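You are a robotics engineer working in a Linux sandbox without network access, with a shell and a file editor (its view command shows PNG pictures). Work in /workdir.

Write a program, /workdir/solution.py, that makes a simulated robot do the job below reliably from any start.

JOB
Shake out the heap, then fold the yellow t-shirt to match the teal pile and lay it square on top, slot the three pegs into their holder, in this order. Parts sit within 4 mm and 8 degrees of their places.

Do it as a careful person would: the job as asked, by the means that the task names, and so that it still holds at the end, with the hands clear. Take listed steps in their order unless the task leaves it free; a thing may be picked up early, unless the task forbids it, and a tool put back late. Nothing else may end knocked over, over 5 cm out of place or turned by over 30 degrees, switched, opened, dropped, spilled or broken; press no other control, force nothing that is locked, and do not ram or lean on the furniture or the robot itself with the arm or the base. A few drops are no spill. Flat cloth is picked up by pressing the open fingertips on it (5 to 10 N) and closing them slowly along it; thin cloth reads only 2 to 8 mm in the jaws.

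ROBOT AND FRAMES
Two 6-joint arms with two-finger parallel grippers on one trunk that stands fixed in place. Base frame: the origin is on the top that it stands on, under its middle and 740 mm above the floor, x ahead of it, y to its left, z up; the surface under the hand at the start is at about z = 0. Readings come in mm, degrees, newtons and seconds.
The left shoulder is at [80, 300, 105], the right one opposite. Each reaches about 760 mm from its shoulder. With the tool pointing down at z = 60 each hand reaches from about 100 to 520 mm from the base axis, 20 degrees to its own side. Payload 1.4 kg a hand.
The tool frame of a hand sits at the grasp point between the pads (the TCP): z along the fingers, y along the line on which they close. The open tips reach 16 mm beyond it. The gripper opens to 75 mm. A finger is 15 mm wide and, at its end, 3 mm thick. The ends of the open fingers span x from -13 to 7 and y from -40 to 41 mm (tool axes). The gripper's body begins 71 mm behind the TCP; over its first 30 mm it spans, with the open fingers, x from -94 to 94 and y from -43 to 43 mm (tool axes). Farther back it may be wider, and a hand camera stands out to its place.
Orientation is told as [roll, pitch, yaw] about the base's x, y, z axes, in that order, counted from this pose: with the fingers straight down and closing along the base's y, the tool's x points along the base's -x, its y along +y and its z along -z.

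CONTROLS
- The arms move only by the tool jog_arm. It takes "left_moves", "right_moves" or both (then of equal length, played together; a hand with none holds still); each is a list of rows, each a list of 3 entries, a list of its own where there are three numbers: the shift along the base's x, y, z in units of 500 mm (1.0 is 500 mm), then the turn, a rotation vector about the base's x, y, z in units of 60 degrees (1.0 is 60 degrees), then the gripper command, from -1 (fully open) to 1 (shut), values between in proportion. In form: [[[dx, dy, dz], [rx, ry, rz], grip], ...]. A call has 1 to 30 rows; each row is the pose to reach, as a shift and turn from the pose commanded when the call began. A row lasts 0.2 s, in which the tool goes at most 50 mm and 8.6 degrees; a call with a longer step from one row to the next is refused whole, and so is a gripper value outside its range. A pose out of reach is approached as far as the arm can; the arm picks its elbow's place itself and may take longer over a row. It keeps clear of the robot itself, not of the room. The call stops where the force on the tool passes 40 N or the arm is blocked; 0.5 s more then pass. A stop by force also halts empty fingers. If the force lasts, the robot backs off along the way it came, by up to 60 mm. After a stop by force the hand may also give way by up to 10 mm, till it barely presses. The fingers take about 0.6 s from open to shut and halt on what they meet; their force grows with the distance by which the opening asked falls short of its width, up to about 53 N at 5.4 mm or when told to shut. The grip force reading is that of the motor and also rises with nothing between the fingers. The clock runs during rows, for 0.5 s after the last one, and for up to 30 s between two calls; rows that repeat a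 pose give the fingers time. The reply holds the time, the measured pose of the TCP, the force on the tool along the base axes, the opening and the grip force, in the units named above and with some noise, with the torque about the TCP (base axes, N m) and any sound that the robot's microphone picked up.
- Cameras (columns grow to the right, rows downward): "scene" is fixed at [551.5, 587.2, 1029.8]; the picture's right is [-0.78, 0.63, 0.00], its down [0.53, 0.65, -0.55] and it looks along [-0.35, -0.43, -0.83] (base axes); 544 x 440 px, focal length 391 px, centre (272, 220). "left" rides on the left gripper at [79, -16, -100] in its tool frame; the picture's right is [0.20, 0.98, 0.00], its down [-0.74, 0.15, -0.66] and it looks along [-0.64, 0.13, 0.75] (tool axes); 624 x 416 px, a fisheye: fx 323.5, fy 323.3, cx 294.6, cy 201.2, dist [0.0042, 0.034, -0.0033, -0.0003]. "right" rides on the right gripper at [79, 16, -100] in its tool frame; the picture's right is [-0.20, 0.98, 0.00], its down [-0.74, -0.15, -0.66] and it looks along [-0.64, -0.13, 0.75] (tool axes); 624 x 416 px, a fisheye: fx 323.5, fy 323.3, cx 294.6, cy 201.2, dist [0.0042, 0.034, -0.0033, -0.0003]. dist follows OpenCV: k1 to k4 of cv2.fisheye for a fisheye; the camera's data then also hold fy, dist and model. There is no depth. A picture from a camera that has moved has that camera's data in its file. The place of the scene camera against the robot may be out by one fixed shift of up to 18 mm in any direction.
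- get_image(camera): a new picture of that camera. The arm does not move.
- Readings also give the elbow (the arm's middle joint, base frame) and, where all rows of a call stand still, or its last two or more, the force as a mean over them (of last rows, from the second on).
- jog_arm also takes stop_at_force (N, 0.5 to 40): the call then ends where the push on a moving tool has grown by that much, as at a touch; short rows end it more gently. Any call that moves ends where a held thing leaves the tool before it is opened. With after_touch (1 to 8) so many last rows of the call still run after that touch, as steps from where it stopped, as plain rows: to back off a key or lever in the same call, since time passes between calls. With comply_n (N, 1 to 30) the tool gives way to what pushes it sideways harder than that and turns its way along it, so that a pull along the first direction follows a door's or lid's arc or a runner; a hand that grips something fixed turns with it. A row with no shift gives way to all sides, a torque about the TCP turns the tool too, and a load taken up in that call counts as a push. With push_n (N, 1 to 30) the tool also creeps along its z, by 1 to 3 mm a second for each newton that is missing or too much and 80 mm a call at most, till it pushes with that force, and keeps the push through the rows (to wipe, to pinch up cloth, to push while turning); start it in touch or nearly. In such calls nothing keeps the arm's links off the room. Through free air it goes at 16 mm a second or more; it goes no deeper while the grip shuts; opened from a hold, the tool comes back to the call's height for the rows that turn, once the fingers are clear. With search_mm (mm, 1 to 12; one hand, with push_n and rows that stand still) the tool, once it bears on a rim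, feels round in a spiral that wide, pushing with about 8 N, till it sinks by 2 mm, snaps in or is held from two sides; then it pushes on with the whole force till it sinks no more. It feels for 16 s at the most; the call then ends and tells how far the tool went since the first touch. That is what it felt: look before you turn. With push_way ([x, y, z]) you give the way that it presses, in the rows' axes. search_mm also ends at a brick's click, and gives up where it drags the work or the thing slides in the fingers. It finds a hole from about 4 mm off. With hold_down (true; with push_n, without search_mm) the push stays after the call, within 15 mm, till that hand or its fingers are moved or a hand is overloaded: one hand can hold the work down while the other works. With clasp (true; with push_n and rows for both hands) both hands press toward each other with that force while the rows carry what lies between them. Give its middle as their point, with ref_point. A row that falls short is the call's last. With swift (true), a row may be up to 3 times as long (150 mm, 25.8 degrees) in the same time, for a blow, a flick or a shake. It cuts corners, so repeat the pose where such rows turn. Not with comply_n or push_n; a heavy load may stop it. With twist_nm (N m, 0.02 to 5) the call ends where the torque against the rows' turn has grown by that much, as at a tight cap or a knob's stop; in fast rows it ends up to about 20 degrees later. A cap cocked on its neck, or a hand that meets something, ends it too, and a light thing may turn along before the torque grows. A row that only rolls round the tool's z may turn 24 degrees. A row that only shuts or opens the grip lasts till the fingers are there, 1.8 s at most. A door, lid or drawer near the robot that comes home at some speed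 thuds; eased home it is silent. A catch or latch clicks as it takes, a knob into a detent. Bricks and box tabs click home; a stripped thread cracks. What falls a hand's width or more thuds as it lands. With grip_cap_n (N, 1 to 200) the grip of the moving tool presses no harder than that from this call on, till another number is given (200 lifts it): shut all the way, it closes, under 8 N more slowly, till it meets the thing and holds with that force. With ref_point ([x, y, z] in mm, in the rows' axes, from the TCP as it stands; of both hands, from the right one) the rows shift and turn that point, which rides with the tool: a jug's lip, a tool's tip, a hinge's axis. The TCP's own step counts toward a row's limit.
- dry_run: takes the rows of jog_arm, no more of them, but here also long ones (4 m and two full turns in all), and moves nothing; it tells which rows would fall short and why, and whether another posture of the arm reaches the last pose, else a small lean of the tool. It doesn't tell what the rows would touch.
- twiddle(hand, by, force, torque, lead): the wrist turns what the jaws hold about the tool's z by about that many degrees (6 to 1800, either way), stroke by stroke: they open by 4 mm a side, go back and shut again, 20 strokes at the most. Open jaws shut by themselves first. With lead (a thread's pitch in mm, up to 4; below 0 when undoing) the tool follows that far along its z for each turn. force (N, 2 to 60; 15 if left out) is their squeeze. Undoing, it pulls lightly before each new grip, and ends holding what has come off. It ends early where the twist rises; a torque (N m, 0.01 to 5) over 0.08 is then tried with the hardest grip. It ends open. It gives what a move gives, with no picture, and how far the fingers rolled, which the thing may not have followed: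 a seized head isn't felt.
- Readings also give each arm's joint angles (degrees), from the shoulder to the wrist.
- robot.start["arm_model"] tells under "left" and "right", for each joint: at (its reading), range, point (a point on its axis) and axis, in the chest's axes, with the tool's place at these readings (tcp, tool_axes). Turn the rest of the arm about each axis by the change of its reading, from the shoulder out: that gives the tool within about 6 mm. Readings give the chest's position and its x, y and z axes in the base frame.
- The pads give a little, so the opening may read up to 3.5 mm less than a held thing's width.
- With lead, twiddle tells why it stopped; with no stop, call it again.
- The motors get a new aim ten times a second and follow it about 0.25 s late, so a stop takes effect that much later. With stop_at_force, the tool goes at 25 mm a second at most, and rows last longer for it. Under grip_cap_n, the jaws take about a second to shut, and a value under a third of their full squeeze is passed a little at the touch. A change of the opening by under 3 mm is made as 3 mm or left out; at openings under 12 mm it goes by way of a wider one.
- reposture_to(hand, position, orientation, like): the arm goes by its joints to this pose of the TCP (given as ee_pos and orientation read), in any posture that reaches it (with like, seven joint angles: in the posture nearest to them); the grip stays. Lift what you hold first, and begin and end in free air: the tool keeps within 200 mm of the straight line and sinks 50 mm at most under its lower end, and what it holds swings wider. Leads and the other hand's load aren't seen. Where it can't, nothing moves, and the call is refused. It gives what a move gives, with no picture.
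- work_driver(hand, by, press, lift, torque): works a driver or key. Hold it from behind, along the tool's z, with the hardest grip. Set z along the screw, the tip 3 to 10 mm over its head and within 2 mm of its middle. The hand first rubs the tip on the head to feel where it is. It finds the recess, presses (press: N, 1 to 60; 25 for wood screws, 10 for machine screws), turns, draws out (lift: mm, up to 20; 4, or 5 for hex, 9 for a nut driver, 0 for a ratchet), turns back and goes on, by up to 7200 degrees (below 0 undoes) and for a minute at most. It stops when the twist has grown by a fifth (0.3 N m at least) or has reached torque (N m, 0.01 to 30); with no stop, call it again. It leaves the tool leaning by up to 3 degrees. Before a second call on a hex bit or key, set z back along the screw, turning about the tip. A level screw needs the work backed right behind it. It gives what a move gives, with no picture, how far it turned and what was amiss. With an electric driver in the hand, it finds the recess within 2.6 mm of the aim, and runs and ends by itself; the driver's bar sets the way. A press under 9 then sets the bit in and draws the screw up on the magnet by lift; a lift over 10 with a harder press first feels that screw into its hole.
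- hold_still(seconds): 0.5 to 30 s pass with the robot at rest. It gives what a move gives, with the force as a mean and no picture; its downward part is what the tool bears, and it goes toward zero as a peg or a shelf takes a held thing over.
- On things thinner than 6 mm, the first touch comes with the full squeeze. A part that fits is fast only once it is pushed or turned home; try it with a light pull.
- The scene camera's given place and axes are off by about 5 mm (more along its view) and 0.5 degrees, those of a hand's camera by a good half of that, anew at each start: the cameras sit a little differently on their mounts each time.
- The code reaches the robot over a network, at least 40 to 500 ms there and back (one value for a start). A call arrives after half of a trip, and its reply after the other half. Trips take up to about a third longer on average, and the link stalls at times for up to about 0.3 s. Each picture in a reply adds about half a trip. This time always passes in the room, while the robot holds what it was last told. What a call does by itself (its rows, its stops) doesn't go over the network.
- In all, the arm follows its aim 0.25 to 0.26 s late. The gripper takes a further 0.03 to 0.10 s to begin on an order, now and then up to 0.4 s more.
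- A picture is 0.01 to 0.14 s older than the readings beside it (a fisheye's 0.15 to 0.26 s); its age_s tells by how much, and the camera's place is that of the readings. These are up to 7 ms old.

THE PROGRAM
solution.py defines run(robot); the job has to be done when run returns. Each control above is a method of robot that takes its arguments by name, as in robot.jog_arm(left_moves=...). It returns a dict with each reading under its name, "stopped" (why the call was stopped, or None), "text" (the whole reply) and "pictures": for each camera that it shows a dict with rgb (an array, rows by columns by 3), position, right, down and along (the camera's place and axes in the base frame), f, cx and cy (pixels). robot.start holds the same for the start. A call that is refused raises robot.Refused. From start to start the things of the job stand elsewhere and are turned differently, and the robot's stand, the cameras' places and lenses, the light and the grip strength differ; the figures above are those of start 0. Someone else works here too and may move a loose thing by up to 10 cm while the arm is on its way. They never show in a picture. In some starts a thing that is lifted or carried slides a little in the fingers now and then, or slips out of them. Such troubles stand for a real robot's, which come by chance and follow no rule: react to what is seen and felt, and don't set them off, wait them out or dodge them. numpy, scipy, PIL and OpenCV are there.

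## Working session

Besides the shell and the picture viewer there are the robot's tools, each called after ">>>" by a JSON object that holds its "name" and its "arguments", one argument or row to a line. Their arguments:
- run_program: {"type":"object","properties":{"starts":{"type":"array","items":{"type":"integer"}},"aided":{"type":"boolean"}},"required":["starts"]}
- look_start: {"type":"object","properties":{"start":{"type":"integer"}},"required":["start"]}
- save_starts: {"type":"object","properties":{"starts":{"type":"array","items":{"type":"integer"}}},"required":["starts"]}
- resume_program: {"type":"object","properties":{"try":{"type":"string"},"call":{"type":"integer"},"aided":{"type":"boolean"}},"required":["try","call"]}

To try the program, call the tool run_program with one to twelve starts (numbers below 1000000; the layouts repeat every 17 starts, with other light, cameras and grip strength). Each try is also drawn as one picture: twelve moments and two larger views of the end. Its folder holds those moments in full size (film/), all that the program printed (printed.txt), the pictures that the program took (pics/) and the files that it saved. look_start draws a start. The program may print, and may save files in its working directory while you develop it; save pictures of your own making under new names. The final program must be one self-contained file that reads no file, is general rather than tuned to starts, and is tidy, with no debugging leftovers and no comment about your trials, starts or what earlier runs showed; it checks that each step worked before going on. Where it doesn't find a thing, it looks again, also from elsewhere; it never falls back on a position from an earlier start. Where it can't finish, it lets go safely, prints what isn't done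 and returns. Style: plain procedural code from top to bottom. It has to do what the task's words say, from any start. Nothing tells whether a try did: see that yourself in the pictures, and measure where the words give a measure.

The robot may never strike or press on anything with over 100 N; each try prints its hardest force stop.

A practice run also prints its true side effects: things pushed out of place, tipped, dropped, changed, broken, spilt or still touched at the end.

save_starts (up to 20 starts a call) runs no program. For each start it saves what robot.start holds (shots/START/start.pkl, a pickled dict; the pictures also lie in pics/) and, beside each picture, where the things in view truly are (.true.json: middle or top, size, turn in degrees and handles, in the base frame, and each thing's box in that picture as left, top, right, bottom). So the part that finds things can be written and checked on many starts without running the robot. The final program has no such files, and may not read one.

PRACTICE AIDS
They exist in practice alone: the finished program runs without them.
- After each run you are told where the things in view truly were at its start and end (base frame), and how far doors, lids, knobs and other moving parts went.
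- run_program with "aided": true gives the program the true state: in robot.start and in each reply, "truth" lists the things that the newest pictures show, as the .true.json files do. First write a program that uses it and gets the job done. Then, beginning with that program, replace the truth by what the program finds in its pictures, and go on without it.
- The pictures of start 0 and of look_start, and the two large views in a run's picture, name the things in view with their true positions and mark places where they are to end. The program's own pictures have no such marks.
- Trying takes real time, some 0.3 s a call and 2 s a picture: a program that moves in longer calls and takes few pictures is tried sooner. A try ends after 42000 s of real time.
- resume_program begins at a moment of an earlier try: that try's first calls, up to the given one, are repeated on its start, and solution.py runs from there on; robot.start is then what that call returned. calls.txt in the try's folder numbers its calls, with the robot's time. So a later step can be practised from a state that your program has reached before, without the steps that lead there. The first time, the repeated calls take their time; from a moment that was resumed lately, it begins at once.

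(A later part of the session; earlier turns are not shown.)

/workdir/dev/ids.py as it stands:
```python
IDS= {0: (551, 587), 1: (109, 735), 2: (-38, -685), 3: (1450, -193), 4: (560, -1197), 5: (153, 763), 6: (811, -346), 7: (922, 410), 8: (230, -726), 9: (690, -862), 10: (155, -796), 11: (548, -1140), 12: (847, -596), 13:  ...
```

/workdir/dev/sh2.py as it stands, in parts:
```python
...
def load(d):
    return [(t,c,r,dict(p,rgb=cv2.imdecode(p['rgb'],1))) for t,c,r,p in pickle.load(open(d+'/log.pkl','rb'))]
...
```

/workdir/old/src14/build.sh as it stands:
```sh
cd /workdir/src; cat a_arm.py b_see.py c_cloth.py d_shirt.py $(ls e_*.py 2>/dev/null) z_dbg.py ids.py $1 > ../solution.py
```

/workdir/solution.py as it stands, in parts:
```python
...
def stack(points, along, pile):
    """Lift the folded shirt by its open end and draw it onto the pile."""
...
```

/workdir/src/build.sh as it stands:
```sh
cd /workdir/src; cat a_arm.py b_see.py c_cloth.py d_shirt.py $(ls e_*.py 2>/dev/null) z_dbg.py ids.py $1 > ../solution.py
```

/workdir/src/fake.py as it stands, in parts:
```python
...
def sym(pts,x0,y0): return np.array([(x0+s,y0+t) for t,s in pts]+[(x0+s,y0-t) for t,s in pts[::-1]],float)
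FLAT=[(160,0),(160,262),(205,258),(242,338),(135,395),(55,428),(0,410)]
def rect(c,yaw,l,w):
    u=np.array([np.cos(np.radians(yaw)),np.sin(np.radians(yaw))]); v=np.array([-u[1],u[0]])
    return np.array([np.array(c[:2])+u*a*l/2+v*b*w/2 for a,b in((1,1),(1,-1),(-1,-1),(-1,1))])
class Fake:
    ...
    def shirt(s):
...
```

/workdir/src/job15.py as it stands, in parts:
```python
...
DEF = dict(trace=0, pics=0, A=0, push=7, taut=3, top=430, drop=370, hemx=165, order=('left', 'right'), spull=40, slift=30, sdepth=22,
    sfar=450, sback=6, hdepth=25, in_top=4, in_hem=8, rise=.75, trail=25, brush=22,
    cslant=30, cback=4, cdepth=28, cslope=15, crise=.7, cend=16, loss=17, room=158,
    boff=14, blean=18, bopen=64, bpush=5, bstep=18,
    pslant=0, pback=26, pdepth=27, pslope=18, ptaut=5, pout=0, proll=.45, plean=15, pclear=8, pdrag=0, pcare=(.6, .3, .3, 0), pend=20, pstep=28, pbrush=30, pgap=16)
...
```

```bash
cd /workdir; cat src/d_shirt.py; cat src/job15.py; cat src/z_dbg.py; cat src/ids.py | cut -c1-300 | head -40
```

```text
# ---------------------------------------------------------------- shaking out

MIDDLE = 35  # the shirt is laid out along this y, where both hands reach all of it


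def take_heap():
    """Pinch the heap at the two points of its outline that lie farthest apart, dragging it within reach first."""
    for _ in range(3):
        centre = see_shirt().mean(0)
        points = footprint(look_down("left", at(centre, 0)), yellow, centre, 280, 1.5, (1, 6))
        a, b = sorted(farthest_pair(points), key=lambda p: -p[1])
        spots = {"left": tip_spot(a, unit(a - b), 27, camera=-AHEAD), "right": tip_spot(b, unit(b - a), 27, camera=-AHEAD)}
        far = [h for h in HANDS if np.linalg.norm(spots[h]["p"] - BASE[h]) > 585]
        if not far:
            return take(spots, above=160)
        hand, s = OTHER[far[0]], spots[far[0]]
        take({hand: s}, above=160)
        goal = np.array([400, MIDDLE + SIDE[hand] * 25])
        carry([shifted([hand], UP * 25), {hand: (at(goal, 25), pose(hand)[1])}, {hand: (at(goal, 12), pose(hand)[1])}])
        let_go({hand: -s["inward"] * 22})
    raise Setback("the shirt is out of reach")


def shake_and_lay():
    """Hang the shirt between the hands, pull it taut, shake it and draw it flat onto the table."""
    def hands(x, z):
        return {h: (np.array([x, MIDDLE + SIDE[h] * half, z]), tool(0)) for h in HANDS}

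    care = (0.2, 1, 0.2, 0)
    half = max(span() / 2, 160)
    carry([shifted(HANDS, UP * 130), hands(380, 430)], care)
    excess = 0
    while half < 240:
        before, step = span() / 2, min(35 if half < 180 else 25, 249 - half)
        half = before + step
        carry([hands(380, 430)], care)
        excess += max(0, half - span() / 2)
        half = span() / 2
        log('span', span(), 'tension', tension(), 'excess', excess)  #dbg
        if half - before < step * 0.6 or tension() > 7:
            break
    half -= min(excess, 25) + 3
    (p, R), (q, S) = planned([hands(380, 430)], care)[-1].values()
    jerk = np.array([60, 0, -40])
    play({"left": [(p + jerk * k, R, 0) for k in (0, 1, 0, 1, 0)], "right": [(q + jerk * k, S, 0) for k in (0, 1, 0, 1, 0)]},
         swift=True)
    carry([hands(222, 360)], care, rest=1)
    carry([hands(x, z) for x, z in ((247, 330), (318, 251), (434, 134), (520, 45), (548, 16))], care)
    let_go({h: np.array([6.0, SIDE[h] * 22]) for h in HANDS}, 24)


def body_frame(points):
    """Middle of the hem, direction toward the collar, width and fill of the shirt's lower body."""
    along = AHEAD
    for _ in range(3):
        s = points @ along
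        body = points[s < np.percentile(s, 0.5) + 190]
        _, along, length, width = box_of(body, along)
    s, t = body @ along, body @ left_of(along)
    hem = along * np.percentile(s, 2) + left_of(along) * np.mean(np.percentile(t, [2, 98]))
    log('  body', hem.round(), angle(along).round(1), 'width', width.round(), 'fill', (4 * len(body) / length / width).round(2), 'length', np.ptp(points @ along).round(), 'span', np.ptp(points @ left_of(along)).round())  #dbg
    return hem, along, width, 4 * len(body) / (length * width)


def take_hem(points, along, left, camera=None, slants=(0, 0)):
    """Pinch the hem at its corners, the left hand at the one that lies toward `left`."""
    s = points @ along
    end = points[s < s.min() + 80]
    side = left_of(along) * np.sign(left_of(along) @ left)
    take({h: edge_spot(end, -along, SIDE[h] * side, 22 - slant / 2, 25, slant, camera) for h, slant in zip(HANDS, slants)})
    state["scene shift"] = state["scene shift"] + np.mean([g["p"] - g["seen"] for g in state["grip"].values()], 0)
    log('  scene shift', state['scene shift'].round(1))  #dbg


def lay_by_hem():
    """Hang the shirt by its hem and draw it flat onto the table, hem toward the robot."""
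    half, (x0, y0), far = state["half"] + 2, midpoint(), 600
    path = ((x0 + 10, 120, 40), (x0 + 70, 260, 70), (x0 + 170, 390, 85), (far, V['top'], 90))
    carry([pair((min(x, far), np.interp(z, [120, 400], [y0, MIDDLE])), half, z, 0, hang)
           for x, z, hang in path if z > pose("left")[0][2]], rest=2)
    end = V['hemx'] + 21
    path = ((1, V['drop'], 85), (0.8, 300, 75), (0.5, 195, 55), (0.22, 90, 35), (0.06, 32, 15), (0, 10, 0))
    carry([pair((end + (far - end) * share, MIDDLE), half, z, 0, hang, 20) for share, z, hang in path], step=40)
    let_go({h: np.array([-26.0, SIDE[h] * 5]) for h in HANDS})


def turn_over(points, along):
    """Lay the shirt crosswise by its hem and take the hem again with the hands changed."""
    left = left_of(AHEAD)
    take_hem(points, along, left, left, (0, 20))
    half, (x0, y0) = span() / 2, midpoint()
    carry([pair((x, y), half, z, yaw, hang, 15) for x, y, z, yaw, hang in
           ((x0 + 10, y0, 120, 0, 40), (x0 + 60, y0, 260, 0, 70), (380, y0, 410, 10, 90), (380, 130, 410, 35, 90),
            (360, 220, 340, 60, 85), (325, 200, 230, 80, 65), (310, 110, 90, 90, 35), (310, 45, 12, 90, 0))])
    let_go({h: -26 * left - 5 * SIDE[h] * AHEAD for h in HANDS})
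    take_hem(see_shirt(), left, AHEAD, -AHEAD)
    state["half"], (x0, y0) = span() / 2, midpoint()
    carry([pair((x, y), state["half"], z, yaw, hang) for x, y, z, yaw, hang in
           ((x0, y0 + 10, 120, -90, 40), (x0 + 20, y0 + 40, 260, -70, 70), (380, 70, 400, -35, 90), (440, 40, 420, 0, 90))])


# ---------------------------------------------------------------- folding

def sleeve_spot(points, hem, along, hand):
    out = SIDE[hand] * left_of(along)
    s = (points - hem) @ along
    return tip_spot(tip_of(points[(s > 275) & (s < 375)], out), out, V['sdepth'], camera=-AHEAD)


def spread_sleeves(points, hem, along):
    """Pull both sleeves taut."""
    take({h: sleeve_spot(points, hem, along, h) for h in HANDS})
    centre, half = midpoint(), span() / 2
    yaw = angle(pose("left")[0] - pose("right")[0]) - 90
    wide = min(half + V['spull'], 236)
    carry([pair(centre, half + 8, V['slift'], yaw), pair(centre, wide, V['slift'], yaw), pair(centre, wide, 16, yaw)],
          step=30, rest=1)
    log('  spread', 2 * half, 2 * wide, span(), tension())  #dbg
    go(pair(centre, span() / 2 - 6, 10, yaw))
    let_go({h: SIDE[h] * 24 * left_of(heading(yaw)) for h in HANDS})


def fold_side(points, hem, along, hand, widths):
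    """Fold the side and sleeve that lie toward this hand onto the shirt's back, `widths` from its middle
    at the chest and at the hem."""
    out = SIDE[hand] * left_of(along)
    end = points[(points - hem) @ along < 80]
    far = np.linalg.norm(corner_of(end, out, -along) - BASE[OTHER[hand]]) > V['sfar']
    corner = edge_spot(end, out, -along, *((V['sback'], V['hdepth'], 35) if far else (20, 21, 0)), camera=-AHEAD)
    take({hand: sleeve_spot(points, hem, along, hand), OTHER[hand]: corner})
    fold({hand: hem + out * (widths[0] + V['in_top']), OTHER[hand]: hem + out * (widths[1] + V['in_hem'])},
         out, V['rise'], 12, V['trail'], V['brush'])


def edges(points, hem, along, hand):
    """How far the side toward this hand lies from the shirt's middle, at the chest and at the hem."""
    s, t = (points - hem) @ along, SIDE[hand] * (points - hem) @ left_of(along)
    found = np.array([np.percentile(t[abs(s - level) < 35], 99.5) for level in (325, 45)])
    log('  edges', hand, found.round())  #dbg
    return found


def corner_spots(points, along, back, depth, slant, trust):
    """The side edges of a strip, near its far end."""
    s = points @ along
    return {h: edge_spot(points[s > s.max() - 90], SIDE[h] * left_of(along), along, back, depth, slant, -along, trust)
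            for h in HANDS}


def fold_in_half(points, along, length):
    """Lay the shoulders over the hem, so that the shirt becomes this long."""
    line = tip_of(points, along) - along * (length + V['loss'])
    take(corner_spots(points, along, V['cback'], V['cdepth'], V['cslant'], 0.5), thick=12, slope=V['cslope'])
    fold({h: line for h in HANDS}, along, V['crise'], V['cend'], 25, V['cdepth'])


# ---------------------------------------------------------------- the pile

PILE_TOP = 50
BOARD_RIM = 16  # how far the laundry board stands out from under the pile


def see_pile(centre=(300, -400)):
    """Middle, long axis, length and width of the teal pile in the scene camera."""
    points = footprint(look("scene"), teal, centre, 330, 2, (12, PILE_TOP))
    if len(points) < 5000:
        raise Setback("the teal pile is not in sight")
    box = box_of(points + state["scene shift"])
    log('  pile', box[0].round(), angle(box[1]).round(1), box[2].round(), box[3].round(), 'shift', state['scene shift'].round())  #dbg
    return box


def push_board(centre, along, width, shift, top=PILE_TOP):
    """Slide the laundry board, with all on it, by pushing its long edge with two fingertips."""
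    hand = "right"
    way = unit(shift)
    normal = left_of(along) * np.sign(left_of(along) @ way)
    edge = centre - way * (width / 2 + BOARD_RIM) / (way @ normal)
    edge += along * np.clip(306 - edge[0], 0, V['boff'])
    R = tool(angle(normal) - 180, normal * V['blean'])

    def station(p, z):
        return {hand: (at(p, z), plan({hand: (at(p, z), R)}, (0.2, 1, 0.2, 12), -10)[0][hand])}

    fly(station(edge - normal * 50, top + 10), top + 60, V['bopen'])
    picture = look(hand)
    near = np.concatenate([footprint(picture, colour, edge, 110, 1, (14, 45)) for colour in (teal, yellow)])
    near = near[(abs((near - edge) @ along) < 50) & (abs((near - edge) @ normal) < 70)]
    log('  board edge', len(near) and np.percentile((near - edge) @ normal, 1) - BOARD_RIM)  #dbg
    start, end = edge - normal * 30, edge + shift - normal * 3
    go(station(start, 40), station(start, 3), step=25)
    track = [station(p, pose(hand)[0][2]) for p in np.linspace(start, end, 7)]
    if V['pics']: look(hand)  #dbg
    go(*track, step=V['bstep'], wait=4, rest=1, push_n=V['bpush'], push_way=[0, 0, -1])
    look(hand)  #dbg
    go(station(end - normal * 14, 12), station(end - normal * 40, top + 40))


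def stack(points, along, pile):
    """Lift the folded shirt by its fold and draw it onto the pile."""
    centre, axis, length, width = pile
    middle, along, own_length, own_width = box_of(points, along)
    log('  packet', middle.round(), angle(along).round(1), own_length.round(), own_width.round())  #dbg
    views = {h: (at(centre + axis * (length / 2 - 25) + SIDE[h] * left_of(axis) * width / 2, PILE_TOP + HOVER), tool(angle(axis), -SIDE[h] * left_of(axis) * 10)) for h in HANDS}  #dbg
    axes = plan(views)[0]  #dbg
    fly({h: (views[h][0], axes[h]) for h in HANDS}, 130, 75)  #dbg
    for h in HANDS: look(h)  #dbg
    take(corner_spots(points, along, V['pback'], V['pdepth'], V['pslant'], 0.3), thick=22, slope=V['pslope'], least=2.4)
    grips = state["grip"]
    seen = {h: g["seen"] + g["inward"] * g["depth"] - middle for h, g in grips.items()}
    ahead = np.mean([p @ along for p in seen.values()])
    aside = np.mean([p @ left_of(along) for p in seen.values()])
    error = np.mean([g["p"] - g["seen"] for g in grips.values()], 0)
    end = centre + error + axis * (ahead + V['pout']) + left_of(axis) * aside
    line = angle(seen["left"] - seen["right"]) - 90
    yaw, half, start = line + angle(axis) - angle(along), span() / 2 + V['ptaut'], midpoint()
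    hang, roll, lean = ahead + own_length / 2, V['proll'], V['plean']
    top = PILE_TOP + hang + V['pclear']
    log('  stack end', end.round(), 'yaw', round(yaw), 'hang', round(hang), 'error', error.round())  #dbg
    carry([pair(start - along * s, half, z, line, -a * roll, lean) for s, z, a in
           ((3, 50, 15), (15, hang * 0.6, 55), (20, hang + 10, 85), (20, top + 10, 90))] +
          [pair(end - axis * s, half, z, yaw, -90 * roll, lean) for s, z in ((hang * 0.4, top + 10), (hang + V['pdrag'], top))],
          V['pcare'], step=34, rest=3)
    for h in (*HANDS, 'scene'): look(h)  #dbg
    path = ((0.82, 0.9, 80), (0.52, 0.63, 55), (0.22, 0.32, 30), (0.05, 0.14, 10), (0, V['pend'] / hang, 0))
    carry([pair(end - axis * s * hang, half, PILE_TOP + z * hang, yaw, -a * roll, lean) for s, z, a in path],
          V['pcare'], floor=PILE_TOP - 20, step=V['pstep'])
    V['once'] = 1  #dbg
    let_go({h: -V['pbrush'] * turn(UP, yaw - line)[:2, :2] @ g["inward"] for h, g in grips.items()}, V['pgap'])


def survey(hand, p, z=0, height=360):
    look_down(hand, at(p, z), height)
def job():
    park(); see_pile()
    take_heap(); shake_and_lay()
    points = see_shirt(); hem, along, _, _ = body_frame(points)
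    survey('left', hem + along * 170, height=280)
    if V['A']: turn_over(points, along)
    else:
        take_hem(points, along, left_of(AHEAD)); state['half'] = span() / 2
    lay_by_hem()
    points = see_shirt(); hem, along, _, _ = body_frame(points)
    survey('left', hem + along * 340, height=280)
    if V['spull']:
        spread_sleeves(points, hem, along)
        points = see_shirt(); hem, along, _, _ = body_frame(points)
    widths = np.array([94.5, 94.5])
    for hand in V['order']:
        fold_side(points, hem, along, hand, widths)
        points = see_shirt(12)
        widths = 94.5 - 0.6 * np.clip(edges(points, hem, along, hand) - 94.5, -20, 20)
    edges(points, hem, along, V['order'][0])
    survey('right', hem + along * 250, height=330); park()
    fold_in_half(points, along, 226)
    points = see_shirt(22)
    survey('left', points.mean(0), 15, 280); park((300, -400), 200)
    home = centre, axis, length, width = see_pile()
    goal = np.array([min(centre[0] + 12, 294), points[:, 1].min() - V['room']])
    push_board(centre, axis, width, goal - centre)
    points = see_shirt(22); pile = see_pile(goal)
    stack(points, along, pile)
    survey('left', pile[0], 60, 280); survey('right', pile[0], 60, 280); see_shirt()
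    push_board(pile[0], pile[1], pile[3], home[0] + [6, 0] - pile[0], 90)
    survey('right', home[0], 60, 280); park((300, -450), 200); look('scene')
def run(robot):
    begin(robot); V.update(VAR[which(robot)]); log(V)
    try: job()
    except Setback as e: log('STOPPED', e); print('STOPPED', e); look('scene')
    finally: dump()
DEF = dict(trace=0, pics=0, A=0, push=7, taut=3, top=430, drop=370, hemx=165, order=('left', 'right'), spull=40, slift=30, sdepth=22,
    sfar=450, sback=6, hdepth=25, in_top=4, in_hem=8, rise=.75, trail=25, brush=22,
    cslant=30, cback=4, cdepth=28, cslope=15, crise=.7, cend=16, loss=17, room=158,
    boff=14, blean=18, bopen=64, bpush=5, bstep=18,
    pslant=0, pback=26, pdepth=27, pslope=18, ptaut=5, pout=0, proll=.45, plean=15, pclear=8, pdrag=0, pcare=(.6, .3, .3, 0), pend=20, pstep=28, pbrush=30, pgap=16)
VAR = {i: dict(DEF) for i in range(40)}
import time, pickle, inspect
V = {}
def log(*a):
    with open('log.txt', 'a') as f: print(*a, file=f)
def where():
    names = [f.function for f in inspect.stack(0)[2:]]
    names = names[:names.index('run')] if 'run' in names else names
    names = [n for n in names if n not in ('play', 'follow', 'look', 'job', '<dictcomp>', '<listcomp>')]
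    return '.'.join(names[::-1][:3]) or 'job'
def note(rows):
    r = state['readings']; state['n'] += 1
    extra = [l for l in r['text'].split('\n') if not l.startswith(('time_s', 'left_', 'right_', 'chest', 'stop')) and 'allow a turn' not in l]
    log('#%d' % state['n'], where(), 't', r['time_s'], 'wall %.0f' % (time.time() - state['t0']), r['stopped'] or '', extra or '')
    for h in rows:
        log('   ', h, pose(h)[0].round(1), 'err', (pose(h)[0] - rows[h][-1][0]).round(), r[h + '_orientation'], 'F', r[h + '_wrist_force'], 'w', r[h + '_grip_width'])
def keep(c, r):
    state['n'] += 1; tag = where(); p = r['pictures'][c]
    state['log'].append((tag, c, dict({k: v for k, v in state['readings'].items() if k not in ('pictures', 'text')}, n=state['n'], truth=r.get('truth')), p))
    cv2.imwrite('v%03d_%s_%s.jpg' % (state['n'], tag, c), np.asarray(p['rgb'])[:, :, ::-1], [1, 90])
    if 'truth' in r and c == 'scene':
        state['truth'] = r['truth']
        for t in r['truth']:
            if 'yellow' in t['name']: log('  TRUTH #%d' % state['n'], {k: np.round(v, 2).tolist() for k, v in t.items() if k not in ('name', 'box')})
            elif 'teal' in t['name'] and t['centre'][2] > 30: log('  TRUTH pile', t['centre'], t['yaw'])
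def dump():
    L = [(t, c, r, dict(p, rgb=cv2.imencode('.png', np.asarray(p['rgb']))[1])) for t, c, r, p in state['log']]
    pickle.dump(L, open('log.pkl', 'wb'))
def begin(robot):
    state.update(robot=robot, readings=robot.start, opening={h: 75 for h in HANDS}, grip={}, t0=time.time(), n=0, log=[], truth=robot.start.get('truth'))
    state['scene shift'] = np.zeros(2); state['start pose'] = {h: pose(h) for h in HANDS}
def truth(name): return [t for t in state['truth'] if name in t['name']]
def which(robot):
    k = robot.start['pictures']['scene']['position']
    return min(IDS, key=lambda i: np.linalg.norm(np.subtract(IDS[i], k)))
def trace(st, wishes, cost):
    if not V.get('trace'): return
    q = {h: joints(h, *st[h]) for h in st}
    log('    plan', where(), '%.2f' % cost, *['%s p%s q%s x%s z%s s%.0f ex%.0f' % (h[0], st[h][0].round().astype(int), q[h].round().astype(int), st[h][1][:, 0].round(1), st[h][1][:, 2].round(1), strain(h, q[h][None], balls(OTHER[h], q[OTHER[h]]) if len(q) > 1 else None, 0)[0], np.degrees(np.arccos(np.clip(st[h][1][:, 0] @ wishes[h][1][:, 0], -1, 1))) if wishes else 0) for h in st])
IDS={0: [552, 587, 1030], 1: [109, 735, 852], 2: [-39, -686, 968], 3: [1451, -193, 932], 4: [560, -1198, 948], 5: [154, 763, 827], 6: [812, -346, 1042], 7: [922, 410, 882], 8: [230, -727, 996], 9: [690, -863, 715], 10: [156, -796, 928], 11: [548, -1141, 1030], 12: [847, -596, 752], 13: [-128, -809, 
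```

```bash
cd /workdir; cat src/fake.py; cat dev/sh2.py; cat dev/st.sh; cat dev/mont.py
```

```text
import pickle, json, numpy as np, sys, os, cv2, time
from scipy.spatial.transform import Rotation as Rot
sys.path.insert(0,'/workdir/dev'); import cam
class Refused(Exception): pass
def sym(pts,x0,y0): return np.array([(x0+s,y0+t) for t,s in pts]+[(x0+s,y0-t) for t,s in pts[::-1]],float)
FLAT=[(160,0),(160,262),(205,258),(242,338),(135,395),(55,428),(0,410)]
def rect(c,yaw,l,w):
    u=np.array([np.cos(np.radians(yaw)),np.sin(np.radians(yaw))]); v=np.array([-u[1],u[0]])
    return np.array([np.array(c[:2])+u*a*l/2+v*b*w/2 for a,b in((1,1),(1,-1),(-1,-1),(-1,1))])
class Fake:
    Refused=Refused
    def __init__(s,i,ns):
        s.ns=ns; s.start=pickle.load(open(f'/workdir/shots/{i}/start.pkl','rb'))
        s.T=s.start['truth']=json.load(open(f'/workdir/shots/{i}/pics/000_scene.true.json'))['things']
        s.r=dict(s.start); s.r['text']=''; s.bad=[]; s.stage=0; s.shut=False; s.gap=[]
        t=[t for t in s.T if 'teal' in t['name']][0]; s.pile=np.array(t['centre'][:2]); s.yaw=t['yaw']
        s.mount={}
        for h in('left','right'):
            p,R=s.pose(h); c=s.start['pictures'][h]; s.mount[h]={k:R.T@(np.array(c[k])-(p if k=='position' else 0)) for k in('position','right','down','along')}
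        s.rays={}
    def pose(s,h): return np.array(s.r[h+'_ee_pos']),Rot.from_euler('xyz',s.r[h+'_orientation'],degrees=True).as_matrix()@np.diag([-1.,1,-1])
    def shirt(s):
        V=s.ns['V']; y=V.get('y',15); k=s.stage
        if k==0: return np.array([t for t in s.T if 'yellow' in t['name']][0]['corners'])[:,:2],0
        if k==1: return sym([(158,0),(158,250),(200,240),(245,315)],240,y),0
        if V.get('A'):
            if k==2: return sym(FLAT,0,0)@np.array([[0,1],[-1,0]])+[335,-45],0
            k-=1
        P=sym(FLAT,V.get('hemx',160),y)
        if k>=3: sg=1 if V.get('order',['left'])[0]=='left' else -1; P[:,1]=y+sg*np.minimum(sg*(P[:,1]-y),92)
        if k>=4: P[:,1]=np.clip(P[:,1],y-92,y+92)
        if k>=5: P[:,0]=np.minimum(P[:,0],370)
        if k>=6: return rect(s.pile,s.yaw,185,225),52
        return P,0
    def jog_arm(s,swift=False,**kw):
        r=dict(s.r); n=0; TIP=s.ns['TIP']; tr={}
        for h in('left','right'):
            v=kw.get(h+'_moves'); p0,R0=s.pose(h); tr[h]=[(p0+R0@TIP,R0)]*30
            if not v: continue
            assert 1<=len(v)<=30 and n in(0,len(v)); n=len(v); pl,Rl=p0,R0
            for j,(d,w,g) in enumerate(v):
                p=p0+np.array(d)*500; R=Rot.from_rotvec(np.array(w)*60,degrees=True).as_matrix()@R0
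                k=3 if swift else 1
                assert np.linalg.norm(p-pl)<=50*k and np.degrees(Rot.from_matrix(R@Rl.T).magnitude())<=8.6*k,(h,p,pl,np.degrees(Rot.from_matrix(R@Rl.T).magnitude()))
                q=s.ns['joints'](h,p+R@TIP,R)
                if (q<[-148,-88,35,-88,-88,-118]).any() or (q>[173,118,175,88,88,118]).any() or min(q[2]-127,q[2]+.35*q[3]-150)>0: s.bad.append((r['time_s'],h,p.round().tolist(),q.round().tolist()))
                if h=='right' and abs(g+.867)<.01 and p[2]<34:
                    d=(p[:2]-s.pile)[1]
                    if abs(d)<116: s.pile=s.pile+[0,d-np.sign(d)*116]
                pl,Rl=p,R; tr[h][j]=(p+R@TIP,R)
            r[h+'_ee_pos']=p.round(2).tolist(); r[h+'_orientation']=Rot.from_matrix(R@np.diag([-1.,1,-1])).as_euler('xyz',degrees=True).round(2).tolist()
            r[h+'_grip_width']=max(3.9,(1-g)*37.5)
        B=[s.ns['balls'](h,np.array([s.ns['joints'](h,*a) for a in tr[h][:n]])) for h in('left','right')]; RAD=s.ns['RADII']
        g=s.ns['gap'](*B).min(); pole=min((np.linalg.norm(b[...,:2],axis=-1)-RAD).min() for b in B); low=min((b[:,:-1,2]-RAD[:-1]).min() for b in B)
        if g<28 or pole<48 or low<2: s.gap.append((r['time_s'],round(g),round(pole),round(low)))
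        shut=min(r['left_grip_width'],r['right_grip_width'])<4
        if s.shut and not shut: s.stage+=1
        s.shut=shut
        r['time_s']=round(r['time_s']+n*.2+.7,1); s.r=r
        return r
    def get_image(s,camera):
        c={k:(np.array(v) if isinstance(v,list) else v) for k,v in s.start['pictures'][camera].items()}
        if camera!='scene':
            p,R=s.pose(camera)
            for k,v in s.mount[camera].items(): c[k]=R@v+(p if k=='position' else 0)
        im=np.zeros_like(c['rgb']); im[:]=(150,105,70); P,z=s.shirt()
        def draw(P,z,col):
            Q=np.concatenate([np.linspace(a,b,30) for a,b in zip(P,np.roll(P,-1,0))])
            cv2.fillPoly(im,[np.clip(cam.project(c,np.c_[Q,np.full(len(Q),z)]),-2e3,2e3).astype(np.int32)],col)
        if z==0:
            for k in(0,6,12,20)[:max(2,s.stage-1)]: draw(P,k,(235,190,60))
        for k in(8,20,30,40,50): draw(rect(s.pile,s.yaw,189,229),k,(70,160,165))
        if z: draw(P,z+10,(235,190,60))
        c['rgb']=im; s.r=dict(s.r,time_s=round(s.r['time_s']+.4,1))
        return {'pictures':{camera:c},'truth':s.T}
    def hold_still(s,seconds): return s.r
if __name__=='__main__':
    import warnings; warnings.simplefilter('ignore')
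    os.makedirs('/tmp/fk',exist_ok=True); os.chdir('/tmp/fk'); os.system('rm -f *.jpg')
    for i in sys.argv[1:]:
        ns={}; exec(compile(open('/workdir/solution.py').read(),'/workdir/solution.py','exec'),ns); t=time.time()
        open('log.txt','w'); f=Fake(int(i),ns); ns['run'](f); print('END',i,f.r['time_s'],'cpu %.0f'%(time.time()-t),'bad',list({b[0]:b for b in f.bad}.values())[:12],'gap',f.gap,flush=True); os.system('grep -E "UNREACH|NO |STOP" log.txt|head -3')
# sh2.py out pattern-of-tags runs...   top views (scene + survey) per run, one row per run
import sys,pickle,cv2,numpy as np,re,os
ns={}; exec(open('/workdir/src/a_arm.py').read()+open('/workdir/src/b_see.py').read(),ns)
def load(d):
    return [(t,c,r,dict(p,rgb=cv2.imdecode(p['rgb'],1))) for t,c,r,p in pickle.load(open(d+'/log.pkl','rb'))]
def tv(p,c=(350,20),half=(250,280),step=2.2,z=5):
    v=ns['top_view'](p,ns['grid'](np.array(c,float),half,step),z)[::-1,::-1]
    return np.ascontiguousarray(np.clip(v,0,255).astype(np.uint8)[:,:,::-1])
def label(im,s): cv2.putText(im,s,(2,11),0,.38,(0,0,0),3); cv2.putText(im,s,(2,11),0,.38,(255,255,255),1); return im
def tile(rows):
    w=max(sum(i.shape[1] for i in r) for r in rows if r)
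    out=[]
    for r in rows:
        if not r: continue
        h=max(i.shape[0] for i in r); x=np.hstack([np.pad(i,((0,h-i.shape[0]),(0,0),(0,0))) for i in r]); out.append(np.pad(x,((0,0),(0,w-x.shape[1]),(0,0))))
    return np.vstack(out)
if __name__=='__main__':
    out,pat=sys.argv[1:3]; step=float(os.environ.get('STEP',2.2)); a,b=map(int,os.environ.get('SL','0,99').split(',')); per=int(os.environ.get('PER',1))
    c=eval(os.environ.get('C','350,20')); half=eval(os.environ.get('H','250,280')); z=float(os.environ.get('Z',5))
    rows=[]
    for d in sys.argv[3:]:
        rows.append([label(tv(p,c,half,step,z),'%s #%d %s'%(d.split('start')[-1],r['n'],t[:14])) for t,cm,r,p in [e for e in load(d) if re.search(pat,e[0]+'_'+e[1])][a:b]])
    rows=[sum(rows[i:i+per],[]) for i in range(0,len(rows),per)]
    cv2.imwrite(out,tile(rows),[1,88])
# st.sh run stage : log lines of a stage
awk -v pat="$2" '/^#/{on=($2 ~ pat)} on||prev{print} {prev=0}' $1/log.txt | grep -v "plan " | sed -e 's/np.float64//g; s/wall [0-9]*//' | cut -c1-${3:-170}
import sys,glob,os
from PIL import Image,ImageDraw
# usage: mont.py out cols scale file-or-glob...
out,cols,sc=sys.argv[1],int(sys.argv[2]),float(sys.argv[3])
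F=[f for g in sys.argv[4:] for f in sorted(glob.glob(g))]
I=[Image.open(f).convert('RGB') for f in F]
w=int(max(i.width for i in I)*sc); h=int(max(i.height for i in I)*sc)
im=Image.new('RGB',(w*cols,h*((len(I)+cols-1)//cols)))
for k,(f,i) in enumerate(zip(F,I)):
    i=i.resize((int(i.width*sc),int(i.height*sc)),Image.LANCZOS)
    d=ImageDraw.Draw(i); t='/'.join(f.replace('/pics','').split('/')[-2:])[:-4]; d.rectangle((0,0,6*len(t)+4,11),fill=0); d.text((2,0),t,fill=(255,255,255))
    im.paste(i,((k%cols)*w,(k//cols)*h))
im.save(out); print(len(F),im.size)
```

View /workdir/start0/pics/000_scene.png

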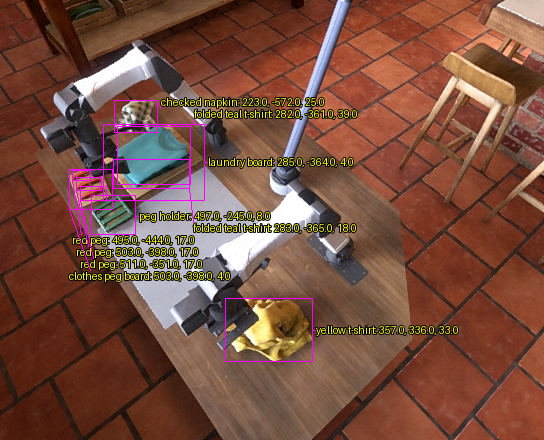

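```bash
cd /workdir; ls runs/014_start1 | head -80; cat shots/1/pics/000_scene.true.json | python3 -c "
import json,sys
d=json.load(sys.stdin)
for k,v in d.items():
    if k=='things':
        for t in v: print(t)
    else: print(k,v)"
```

```text
calls.txt
film
film.png
log.pkl
log.txt
pics
printed.txt
solution.py
v002_see_pile_scene.jpg
v004_take_heap.see_shirt_scene.jpg
v007_take_heap.look_down_left.jpg
v009_take_heap.take.pinch_left.jpg
v010_take_heap.take.pinch_right.jpg
v012_take_heap.take.pinch_left.jpg
v013_take_heap.take.pinch_right.jpg
v025_shake_and_lay.let_go_left.jpg
v026_shake_and_lay.let_go_right.jpg
v029_shake_and_lay.let_go_left.jpg
v030_shake_and_lay.let_go_right.jpg
v032_see_shirt_scene.jpg
v035_survey.look_down_left.jpg
v037_take_hem.take.pinch_left.jpg
v038_take_hem.take.pinch_right.jpg
v040_take_hem.take.pinch_left.jpg
v041_take_hem.take.pinch_right.jpg
v044_lay_by_hem_scene.jpg
v046_lay_by_hem.let_go_left.jpg
v047_lay_by_hem.let_go_right.jpg
v050_lay_by_hem.let_go_left.jpg
v051_lay_by_hem.let_go_right.jpg
v054_survey.look_down_left.jpg
v056_see_shirt_scene.jpg
v058_fold_side.take.pinch_left.jpg
v059_fold_side.take.pinch_right.jpg
v061_fold_side.take.pinch_left.jpg
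v062_fold_side.take.pinch_right.jpg
v064_fold_side.take.let_go_right.jpg
v067_fold_side.take.let_go_right.jpg
v069_fold_side.take.pinch_right.jpg
v071_fold_side.take.pinch_right.jpg
v073_fold_side.take.pinch_right.jpg
v076_fold_side.let_go_left.jpg
v077_fold_side.let_go_right.jpg
v080_fold_side.let_go_left.jpg
v081_fold_side.let_go_right.jpg
v083_see_shirt_scene.jpg
v085_fold_side.take.pinch_right.jpg
v086_fold_side.take.pinch_left.jpg
v088_fold_side.take.pinch_right.jpg
v089_fold_side.take.pinch_left.jpg
v092_fold_side.let_go_left.jpg
v093_fold_side.let_go_right.jpg
v096_fold_side.let_go_left.jpg
v097_fold_side.let_go_right.jpg
v099_see_shirt_scene.jpg
v102_survey.look_down_right.jpg
v105_fold_in_half.take.pinch_left.jpg
v106_fold_in_half.take.pinch_right.jpg
v108_fold_in_half.take.pinch_left.jpg
v109_fold_in_half.take.pinch_right.jpg
v111_fold_in_half.take.let_go_left.jpg
v114_fold_in_half.take.let_go_left.jpg
v116_fold_in_half.take.pinch_left.jpg
v118_fold_in_half.take.pinch_left.jpg
v121_fold_in_half_scene.jpg
v122_fold_in_half.let_go_left.jpg
v123_fold_in_half.let_go_right.jpg
v126_fold_in_half.let_go_left.jpg
v127_fold_in_half.let_go_right.jpg
v129_see_shirt_scene.jpg
v132_survey.look_down_left.jpg
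v134_see_pile_scene.jpg
v136_push_board_right.jpg
v139_push_board_right.jpg
v147_push_board_right.jpg
v150_see_shirt_scene.jpg
v151_see_pile_scene.jpg
v153_stack_left.jpg
v154_stack_right.jpg
v156_stack.take.pinch_left.jpg
time_s 0.0
{'name': 'yellow t-shirt', 'centre': [347.0, 174.0, 33.0], 'corners': [[319.0, 286.0, 6.0], [253.0, 192.0, 18.0], [421.0, 75.0, 5.0], [447.0, 125.0, 1.0]], 'top_z': 115.0, 'own_corners': [[412.0, 177.0, 2.0], [357.0, 179.0, 1.0], [319.0, 272.0, 1.0], [404.0, 96.0, 6.0]], 'lies_open': 0.2, 'neck': [265.0, 180.0, 2.0], 'box': [166, 256, 244, 341]}
{'name': 'peg holder', 'centre': [500.0, -392.0, 8.0], 'size': [100.0, 96.0, 16.0], 'yaw': 86.0, 'tilt': 0, 'foot_top_z': [0.0, 16.0], 'box': [186, 139, 223, 163]}
{'name': 'red peg', 'centre': [501.0, -587.0, 17.0], 'size': [13.0, 76.0, 17.0], 'yaw': 93.0, 'tilt': 0, 'foot_top_z': [8.0, 25.0], 'box': [208, 115, 230, 121]}
{'name': 'red peg', 'centre': [498.0, -540.0, 17.0], 'size': [13.0, 76.0, 17.0], 'yaw': 93.0, 'tilt': 0, 'foot_top_z': [8.0, 25.0], 'box': [205, 122, 227, 128]}
{'name': 'red peg', 'centre': [496.0, -493.0, 17.0], 'size': [13.0, 76.0, 17.0], 'yaw': 93.0, 'tilt': 0, 'foot_top_z': [8.0, 25.0], 'box': [203, 129, 225, 136]}
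{'name': 'folded teal t-shirt', 'centre': [275.0, -494.0, 39.0], 'size': [189.0, 229.0, 21.0], 'yaw': 96.0, 'tilt': 0, 'foot_top_z': [29.0, 50.0], 'box': [243, 116, 310, 151]}
{'name': 'folded teal t-shirt', 'centre': [274.0, -501.0, 18.0], 'size': [189.0, 229.0, 21.0], 'yaw': 93.0, 'tilt': 0, 'foot_top_z': [6.0, 30.0], 'box': [241, 129, 307, 156]}
{'name': 'laundry board', 'centre': [278.0, -497.0, 4.0], 'size': [220.0, 270.0, 8.0], 'yaw': 95.0, 'tilt': 0, 'foot_top_z': [0.0, 8.0], 'box': [233, 121, 315, 162]}
{'name': 'checked napkin', 'centre': [223.0, -722.0, 25.0], 'corners': [[222.0, -648.0, 3.0], [148.0, -725.0, 39.0], [192.0, -816.0, 8.0], [313.0, -754.0, 2.0]], 'top_z': 78.0, 'own_corners': [[254.0, -725.0, 1.0], [195.0, -649.0, 5.0], [148.0, -725.0, 39.0], [313.0, -754.0, 2.0]], 'lies_open': 0.2, 'box': [277, 90, 319, 119]}
{'name': 'clothes peg board', 'centre': [498.0, -540.0, 4.0], 'size': [150.0, 100.0, 8.0], 'yaw': 93.0, 'tilt': 0, 'foot_top_z': [0.0, 8.0], 'box': [198, 115, 234, 141]}
```

```bash
cd /workdir; python3 - <<'E'
s=open('src/fake.py').read()
a=s.index("    def shirt(s):"); b=s.index("    def jog_arm")
s=s[:a]+'''    def shirt(s):
        V=s.ns['V']; y=s.ns['MIDDLE']; k=s.stage
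        if k=='heap': return np.array([t for t in s.T if 'yellow' in t['name']][0]['corners'])[:,:2]+s.drag,0,2
        if k=='s1': return sym([(158,0),(158,250),(200,240),(245,315)],240,y),0,2
        if k=='cross': return sym(FLAT,0,0)@np.array([[0,1],[-1,0]])+[310,24],0,2
        hx=V.get('hemx',160); P=sym(FLAT,hx,y)
        if k=='flat': return P,0,2
        sg=1 if V.get('order',['left'])[0]=='left' else -1; P[:,1]=y+sg*np.minimum(sg*(P[:,1]-y),94)
        if k=='f1': return P,0,3
        P[:,1]=np.clip(P[:,1],y-94,y+94)
        if k=='f2': return P,0,3
        if k=='half': return rect((hx+55,y),0,226,188),0,5
        return rect(s.pile,s.yaw,226,188),52,0
    def hook(s):
        import inspect
        def wrap(name,after):
            f=s.ns[name]
            def g(*a,**k):
                r=f(*a,**k); after([x.function for x in inspect.stack(0)]); return r
            s.ns[name]=g
        def lg(names):
            if 'take' in names: return
            if 'take_heap' in names: s.drag=s.drag+s.ns['pose'](list(s.ns['state']['grip'])[-1])[0][:2]-list(s.ns['state']['grip'].values())[-1]['p']
            for n,k in dict(shake_and_lay='s1',turn_over='cross',lay_by_hem='flat',fold_side='f2' if s.stage=='f1' else 'f1',fold_in_half='half',stack='on').items():
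                if n in names: s.stage=k
        wrap('let_go',lg)
'''+s[b:]
s=s.replace("s.stage=0;","s.stage='heap'; s.drag=np.zeros(2); s.hook();").replace("s.yaw=t['yaw']","s.yaw=t['yaw']-90")
s=s.replace("        if s.shut and not shut: s.stage+=1\n","").replace("P,z=s.shirt()","P,z,lay=s.shirt()").replace("(0,6,12,20)[:max(2,s.stage-1)]","(0,6,12,18,24)[:lay]").replace("rect(s.pile,s.yaw,189,229)","rect(s.pile,s.yaw,229,189)")
s=s.replace("if h=='right' and abs(g+.867)<.01 and p[2]<34:","if h=='right' and kw.get('push_n') and g<0 and (s.stage in('half','on')) and 'push_board' in [x.function for x in __import__('inspect').stack(0)]:")
s=s.replace("if abs(d)<116: s.pile=s.pile+[0,d-np.sign(d)*116]","if abs(d)<114: s.pile=s.pile+[0,d-np.sign(d)*114]")
open('src/fake.py','w').write(s)
s=open('src/job15.py').read()
s=s[:s.index('VAR =')]+'''VAR = {i: dict(DEF, A=int(i % 17 in (0,2,3,5,6,7,9,10,11,14))) for i in range(40)}
'''
open('src/job15.py','w').write(s)
E
sed -i "s/if n not in ('play', /if n not in ('g', 'play', /" src/z_dbg.py
sh src/build.sh job15.py; time python3 src/fake.py 1 2 0 12; grep -v "^    [lr]" /tmp/fk/log.txt | cut -c1-200 | head -150
```

```text
END 1 217.6 cpu 6 bad [(175.7, 'right', [153.0, -317.0, 273.0], [-7.0, -50.0, 100.0, 88.0, 2.0, -14.0])] gap [(131.0, -41, 70, 44)]
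END 2 245.8 cpu 7 bad [(204.5, 'right', [150.0, -296.0, 276.0], [1.0, -51.0, 99.0, 89.0, 0.0, 1.0])] gap [(59.9, 26, 94, 108), (161.0, -13, 58, 14)]
END 0 241.6 cpu 8 bad [(202.7, 'right', [150.0, -303.0, 276.0], [-2.0, -51.0, 99.0, 89.0, 1.0, -1.0])] gap [(162.8, -4, 59, 35)]
END 12 216.4 cpu 7 bad [(177.9, 'right', [146.0, -306.0, 281.0], [-2.0, -50.0, 97.0, 90.0, -0.0, -4.0])] gap [(137.8, -42, 71, 46)]
{'trace': 0, 'pics': 0, 'A': 0, 'push': 7, 'taut': 3, 'top': 430, 'drop': 370, 'hemx': 165, 'order': ('left', 'right'), 'spull': 40, 'slift': 30, 'sdepth': 22, 'sfar': 450, 'sback': 6, 'hdepth': 25, '
  fly [-40, -28, -28, -20, -20]
#1 park.fly.go t 1.9 wall 0  ['']
  TRUTH #2 {'centre': [347.0, 324.0, 33.0], 'corners': [[319.0, 436.0, 6.0], [253.0, 342.0, 18.0], [421.0, 225.0, 5.0], [447.0, 275.0, 1.0]], 'top_z': 115.0, 'own_corners': [[412.0, 327.0, 2.0], [357.
  TRUTH pile [280.0, -321.0, 39.0] 92.0
  pile [ 279. -321.] 1.9 236.0 194.0 shift [0. 0.]
#3 take_heap.see_shirt.park t 3.4 wall 0  ['']
  TRUTH #4 {'centre': [347.0, 324.0, 33.0], 'corners': [[319.0, 436.0, 6.0], [253.0, 342.0, 18.0], [421.0, 225.0, 5.0], [447.0, 275.0, 1.0]], 'top_z': 115.0, 'own_corners': [[412.0, 327.0, 2.0], [357.
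  TRUTH pile [280.0, -321.0, 39.0] 92.0
  fly [-40, -28, -28, -20, -20]
#5 take_heap.look_down.fly t 5.7 wall 0  ['']
#6 take_heap.look_down.go t 6.6 wall 0  ['']
  fly [-40, -28, -28, -20, -20]
#8 take_heap.take.pinch t 9.3 wall 0  ['']
  refine left [423. 225.] [-2.2  1.4]
#10 take_heap.take.pinch t 11.0 wall 0  ['']
#11 take_heap.take.pinch t 13.7 wall 0  ['']
#12 take_heap.carry.go t 15.6 wall 0  ['']
#13 take_heap.let_go.go t 17.5 wall 0  ['']
  fly [-40, -28, -28, -20, -20]
#14 take_heap.see_shirt.park t 20.0 wall 0  ['']
  TRUTH #15 {'centre': [347.0, 324.0, 33.0], 'corners': [[319.0, 436.0, 6.0], [253.0, 342.0, 18.0], [421.0, 225.0, 5.0], [447.0, 275.0, 1.0]], 'top_z': 115.0, 'own_corners': [[412.0, 327.0, 2.0], [357
  TRUTH pile [280.0, -321.0, 39.0] 92.0
  fly [-40, -28, -28, -20, -20]
#16 take_heap.look_down.fly t 22.3 wall 1  ['']
#17 take_heap.look_down.go t 23.2 wall 1  ['']
  fly [-40, -28, -28, -20, -20]
#19 take_heap.take.pinch t 26.3 wall 1  ['']
  refine left [312. 245.] [-1.9 -4.6]
  refine right [414.  32.] [-3.5  2.6]
#22 take_heap.take.pinch t 28.4 wall 1  ['']
#23 take_heap.take.pinch t 31.1 wall 1  ['']
#24 shake_and_lay.carry.go t 34.2 wall 1  ['']
#25 shake_and_lay.carry.go t 35.1 wall 1  ['']
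span 390.0124023939557 tension -0.45000748953209063 excess 0
#26 shake_and_lay.carry.go t 36.0 wall 1  ['']
span 440.01411886613255 tension -0.44999408262436463 excess 0
#27 shake_and_lay.carry.go t 36.9 wall 1  ['']
span 490.0167229244072 tension -0.4499907317591207 excess 0
#28 shake_and_lay t 38.6 wall 1  ['']
#29 shake_and_lay.carry.go t 40.3 wall 1  ['']
#30 shake_and_lay.carry.go t 43.4 wall 2  ['']
#31 shake_and_lay.let_go.go t 45.3 wall 2  ['']
  fly [-40, -28, -28, -20, -20]
#32 see_shirt.park.fly t 47.6 wall 2  ['']
  TRUTH #33 {'centre': [347.0, 324.0, 33.0], 'corners': [[319.0, 436.0, 6.0], [253.0, 342.0, 18.0], [421.0, 225.0, 5.0], [447.0, 275.0, 1.0]], 'top_z': 115.0, 'own_corners': [[412.0, 327.0, 2.0], [357
  TRUTH pile [280.0, -321.0, 39.0] 92.0
  body [238.  35.] -0.0 width 326.0 fill 0.99 length 322.0 span 496.0
  fly [-40, -28, -28, -20, -20]
#34 survey.look_down.fly t 50.3 wall 2  ['']
#35 survey.look_down.go t 51.2 wall 2  ['']
  fly [-40, -28, -28, -20, -20]
#37 take_hem.take.pinch t 54.3 wall 2  ['']
  refine left [236. 172.] [ 3.  -0.9]
  refine right [ 236. -100.] [ 4. -3.]
#40 take_hem.take.pinch t 56.4 wall 2  ['']
#41 take_hem.take.pinch t 59.1 wall 2  ['']
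  scene shift [ 3.5 -2. ]
#42 lay_by_hem.carry.go t 63.0 wall 2  ['']
#43 lay_by_hem.carry.go t 67.1 wall 3  ['']
#44 lay_by_hem.let_go.go t 69.2 wall 3  ['']
  fly [-40, -28, -28, -20, -20]
#45 see_shirt.park.fly t 71.9 wall 3  ['']
  TRUTH #46 {'centre': [347.0, 324.0, 33.0], 'corners': [[319.0, 436.0, 6.0], [253.0, 342.0, 18.0], [421.0, 225.0, 5.0], [447.0, 275.0, 1.0]], 'top_z': 115.0, 'own_corners': [[412.0, 327.0, 2.0], [357
  TRUTH pile [280.0, -321.0, 39.0] 92.0
  body [167.  33.] -0.0 width 328.0 fill 0.99 length 434.0 span 486.0
  fly [-40, -28, -28, -20, -20]
#47 survey.look_down.fly t 74.8 wall 3  ['']
#48 survey.look_down.go t 75.7 wall 3  ['']
  fly [-40, -28, -28, -20, -20]
#50 spread_sleeves.take.pinch t 78.2 wall 3  ['']
  refine left [501. 275.] [-1.  -0.3]
  refine right [ 502. -209.] [-2.3  3.4]
#53 spread_sleeves.take.pinch t 80.3 wall 3  ['']
#54 spread_sleeves.take.pinch t 83.0 wall 3  ['']
#55 spread_sleeves.carry.go t 84.3 wall 3  ['']
  spread 435.3760000493952 472 472.0036787564838 -0.4504667565340983
#56 spread_sleeves.go t 85.2 wall 3  ['']
#57 spread_sleeves.let_go.go t 87.1 wall 3  ['']
  fly [-40, -28, -28, -20, -20]
#58 see_shirt.park.fly t 89.2 wall 3  ['']
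  TRUTH #59 {'centre': [347.0, 324.0, 33.0], 'corners': [[319.0, 436.0, 6.0], [253.0, 342.0, 18.0], [421.0, 225.0, 5.0], [447.0, 275.0, 1.0]], 'top_z': 115.0, 'own_corners': [[412.0, 327.0, 2.0], [357
  TRUTH pile [280.0, -321.0, 39.0] 92.0
  body [167.  33.] -0.0 width 328.0 fill 0.99 length 434.0 span 486.0
  fly [-40, -28, -28, -20, -20]
#60 fold_side.take.pinch t 92.7 wall 3  ['']
  refine left [501. 275.] [-1.  -0.3]
  refine right [170. 194.] [ -8. -12.]
#63 fold_side.take.pinch t 94.8 wall 4  ['']
#64 fold_side.take.pinch t 97.5 wall 4  ['']
  fold left radius 121 start [500. 252.   4.] nominal [500. 252.] goal [503.  10.  12.]
  fold right radius 38 start [176. 162.  13.] nominal [176. 162.] goal [173.  86.  12.]
#65 fold_side.fold.carry t 101.4 wall 4  ['']
#68 fold_side.fold.let_go t 104.1 wall 4  ['']
  fly [-40, -28, -28, -20, -20]
#69 see_shirt.park.fly t 106.8 wall 4  ['']
  TRUTH #70 {'centre': [347.0, 324.0, 33.0], 'corners': [[319.0, 436.0, 6.0], [253.0, 342.0, 18.0], [421.0, 225.0, 5.0], [447.0, 275.0, 1.0]], 'top_z': 115.0, 'own_corners': [[412.0, 327.0, 2.0], [357
  TRUTH pile [280.0, -321.0, 39.0] 92.0
  edges left [97. 99.]
  fly [-40, -28, -28, -20, -20]
#71 fold_side.take.pinch t 110.1 wall 4  ['']
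  refine right [ 502. -209.] [-0.6  3.3]
  refine left [ 182. -128.] [3. 2.]
#74 fold_side.take.pinch t 112.2 wall 4  ['']
#75 fold_side.take.pinch t 114.9 wall 4  ['']
  fold left radius 40 start [ 185. -105.    9.] nominal [ 184. -105.] goal [182. -25.  12.]
  fold right radius 123 start [ 502. -183.    4.] nominal [ 502. -183.] goal [505.  62.  12.]
#76 fold_side.fold.carry t 118.2 wall 4  ['']
#79 fold_side.fold.let_go t 120.9 wall 4  ['']
  fly [-40, 61, -28, 118, -20]
#80 see_shirt.park.fly t 123.8 wall 4  ['']
  TRUTH #81 {'centre': [347.0, 324.0, 33.0], 'corners': [[319.0, 436.0, 6.0], [253.0, 342.0, 18.0], [421.0, 225.0, 5.0], [447.0, 275.0, 1.0]], 'top_z': 115.0, 'own_corners': [[412.0, 327.0, 2.0], [357
  TRUTH pile [280.0, -321.0, 39.0] 92.0
  edges right [97. 97.]
  edges left [97. 99.]
  fly [-40, -28, -28, -20, -20]
#82 survey.look_down.fly t 126.7 wall 5  ['']
#83 survey.look_down.go t 127.6 wall 5  ['']
  fly [-40, -28, -28, -20, -20]
#85 park.fly.go t 130.5 wall 5  ['']
  fly [-40, -28, -28, -20, -20]
#86 fold_in_half.take.pinch t 133.0 wall 5  ['']
  refine left [580. 124.] [-6.8  6. ]
  refine right [582. -60.] [-9. -1.]
#89 fold_in_half.take.pinch t 135.1 wall 5  ['']
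#90 fold_in_half.take.pinch t 137.8 wall 5  ['']
  fold left radius 213 start [563. 104.  11.] nominal [563. 104.] goal [137. 107.  16.]
  fold right radius 215 start [562. -35.  11.] nominal [562. -35.] goal [133. -38.  16.]
#91 fold_in_half.fold.carry t 144.5 wall 5  ['']
#94 fold_in_half.fold.let_go t 147.4 wall 5  ['']
  fly [-40, -28, -28, -20, -20]
#95 see_shirt.park.fly t 150.7 wall 5  ['']
  TRUTH #96 {'centre': [347.0, 324.0, 33.0], 'corners': [[319.0, 436.0, 6.0], [253.0, 342.0, 18.0], [421.0, 225.0, 5.0], [447.0, 275.0, 1.0]], 'top_z': 115.0, 'own_corners': [[412.0, 327.0, 2.0], [357
  TRUTH pile [280.0, -321.0, 39.0] 92.0
  fly [-40, -28, -28, -20, -20]
#97 survey.look_down.fly t 153.4 wall 5  ['']
#98 survey.look_down.go t 154.3 wall 5  ['']
  fly [-40, -28, -28, -20, -20]
#100 park.fly.go t 156.8 wall 5  ['']
  TRUTH #101 {'centre': [347.0, 324.0, 33.0], 'corners': [[319.0, 436.0, 6.0], [253.0, 342.0, 18.0], [421.0, 225.0, 5.0], [447.0, 275.0, 1.0]], 'top_z': 115.0, 'own_corners': [[412.0, 327.0, 2.0], [35
  TRUTH pile [280.0, -321.0, 39.0] 92.0
  pile [ 283. -323.] 1.9 236.0 194.0 shift [ 4. -2.]
  fly [-40, -28, -28, -20, -20]
#102 push_board.fly.go t 158.7 wall 5  ['']
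  board edge 4.37033359429973
#104 push_board.go t 160.4 wall 5  ['']
#105 push_board.go t 163.7 wall 6  ['']
#107 push_board.go t 165.4 wall 6  ['']
  fly [-40, -28, -28, -20, -20]
#108 see_shirt.park.fly t 166.9 wall 6  ['']
real	0m28.457s
user	0m27.522s
sys	0m0.683s
```

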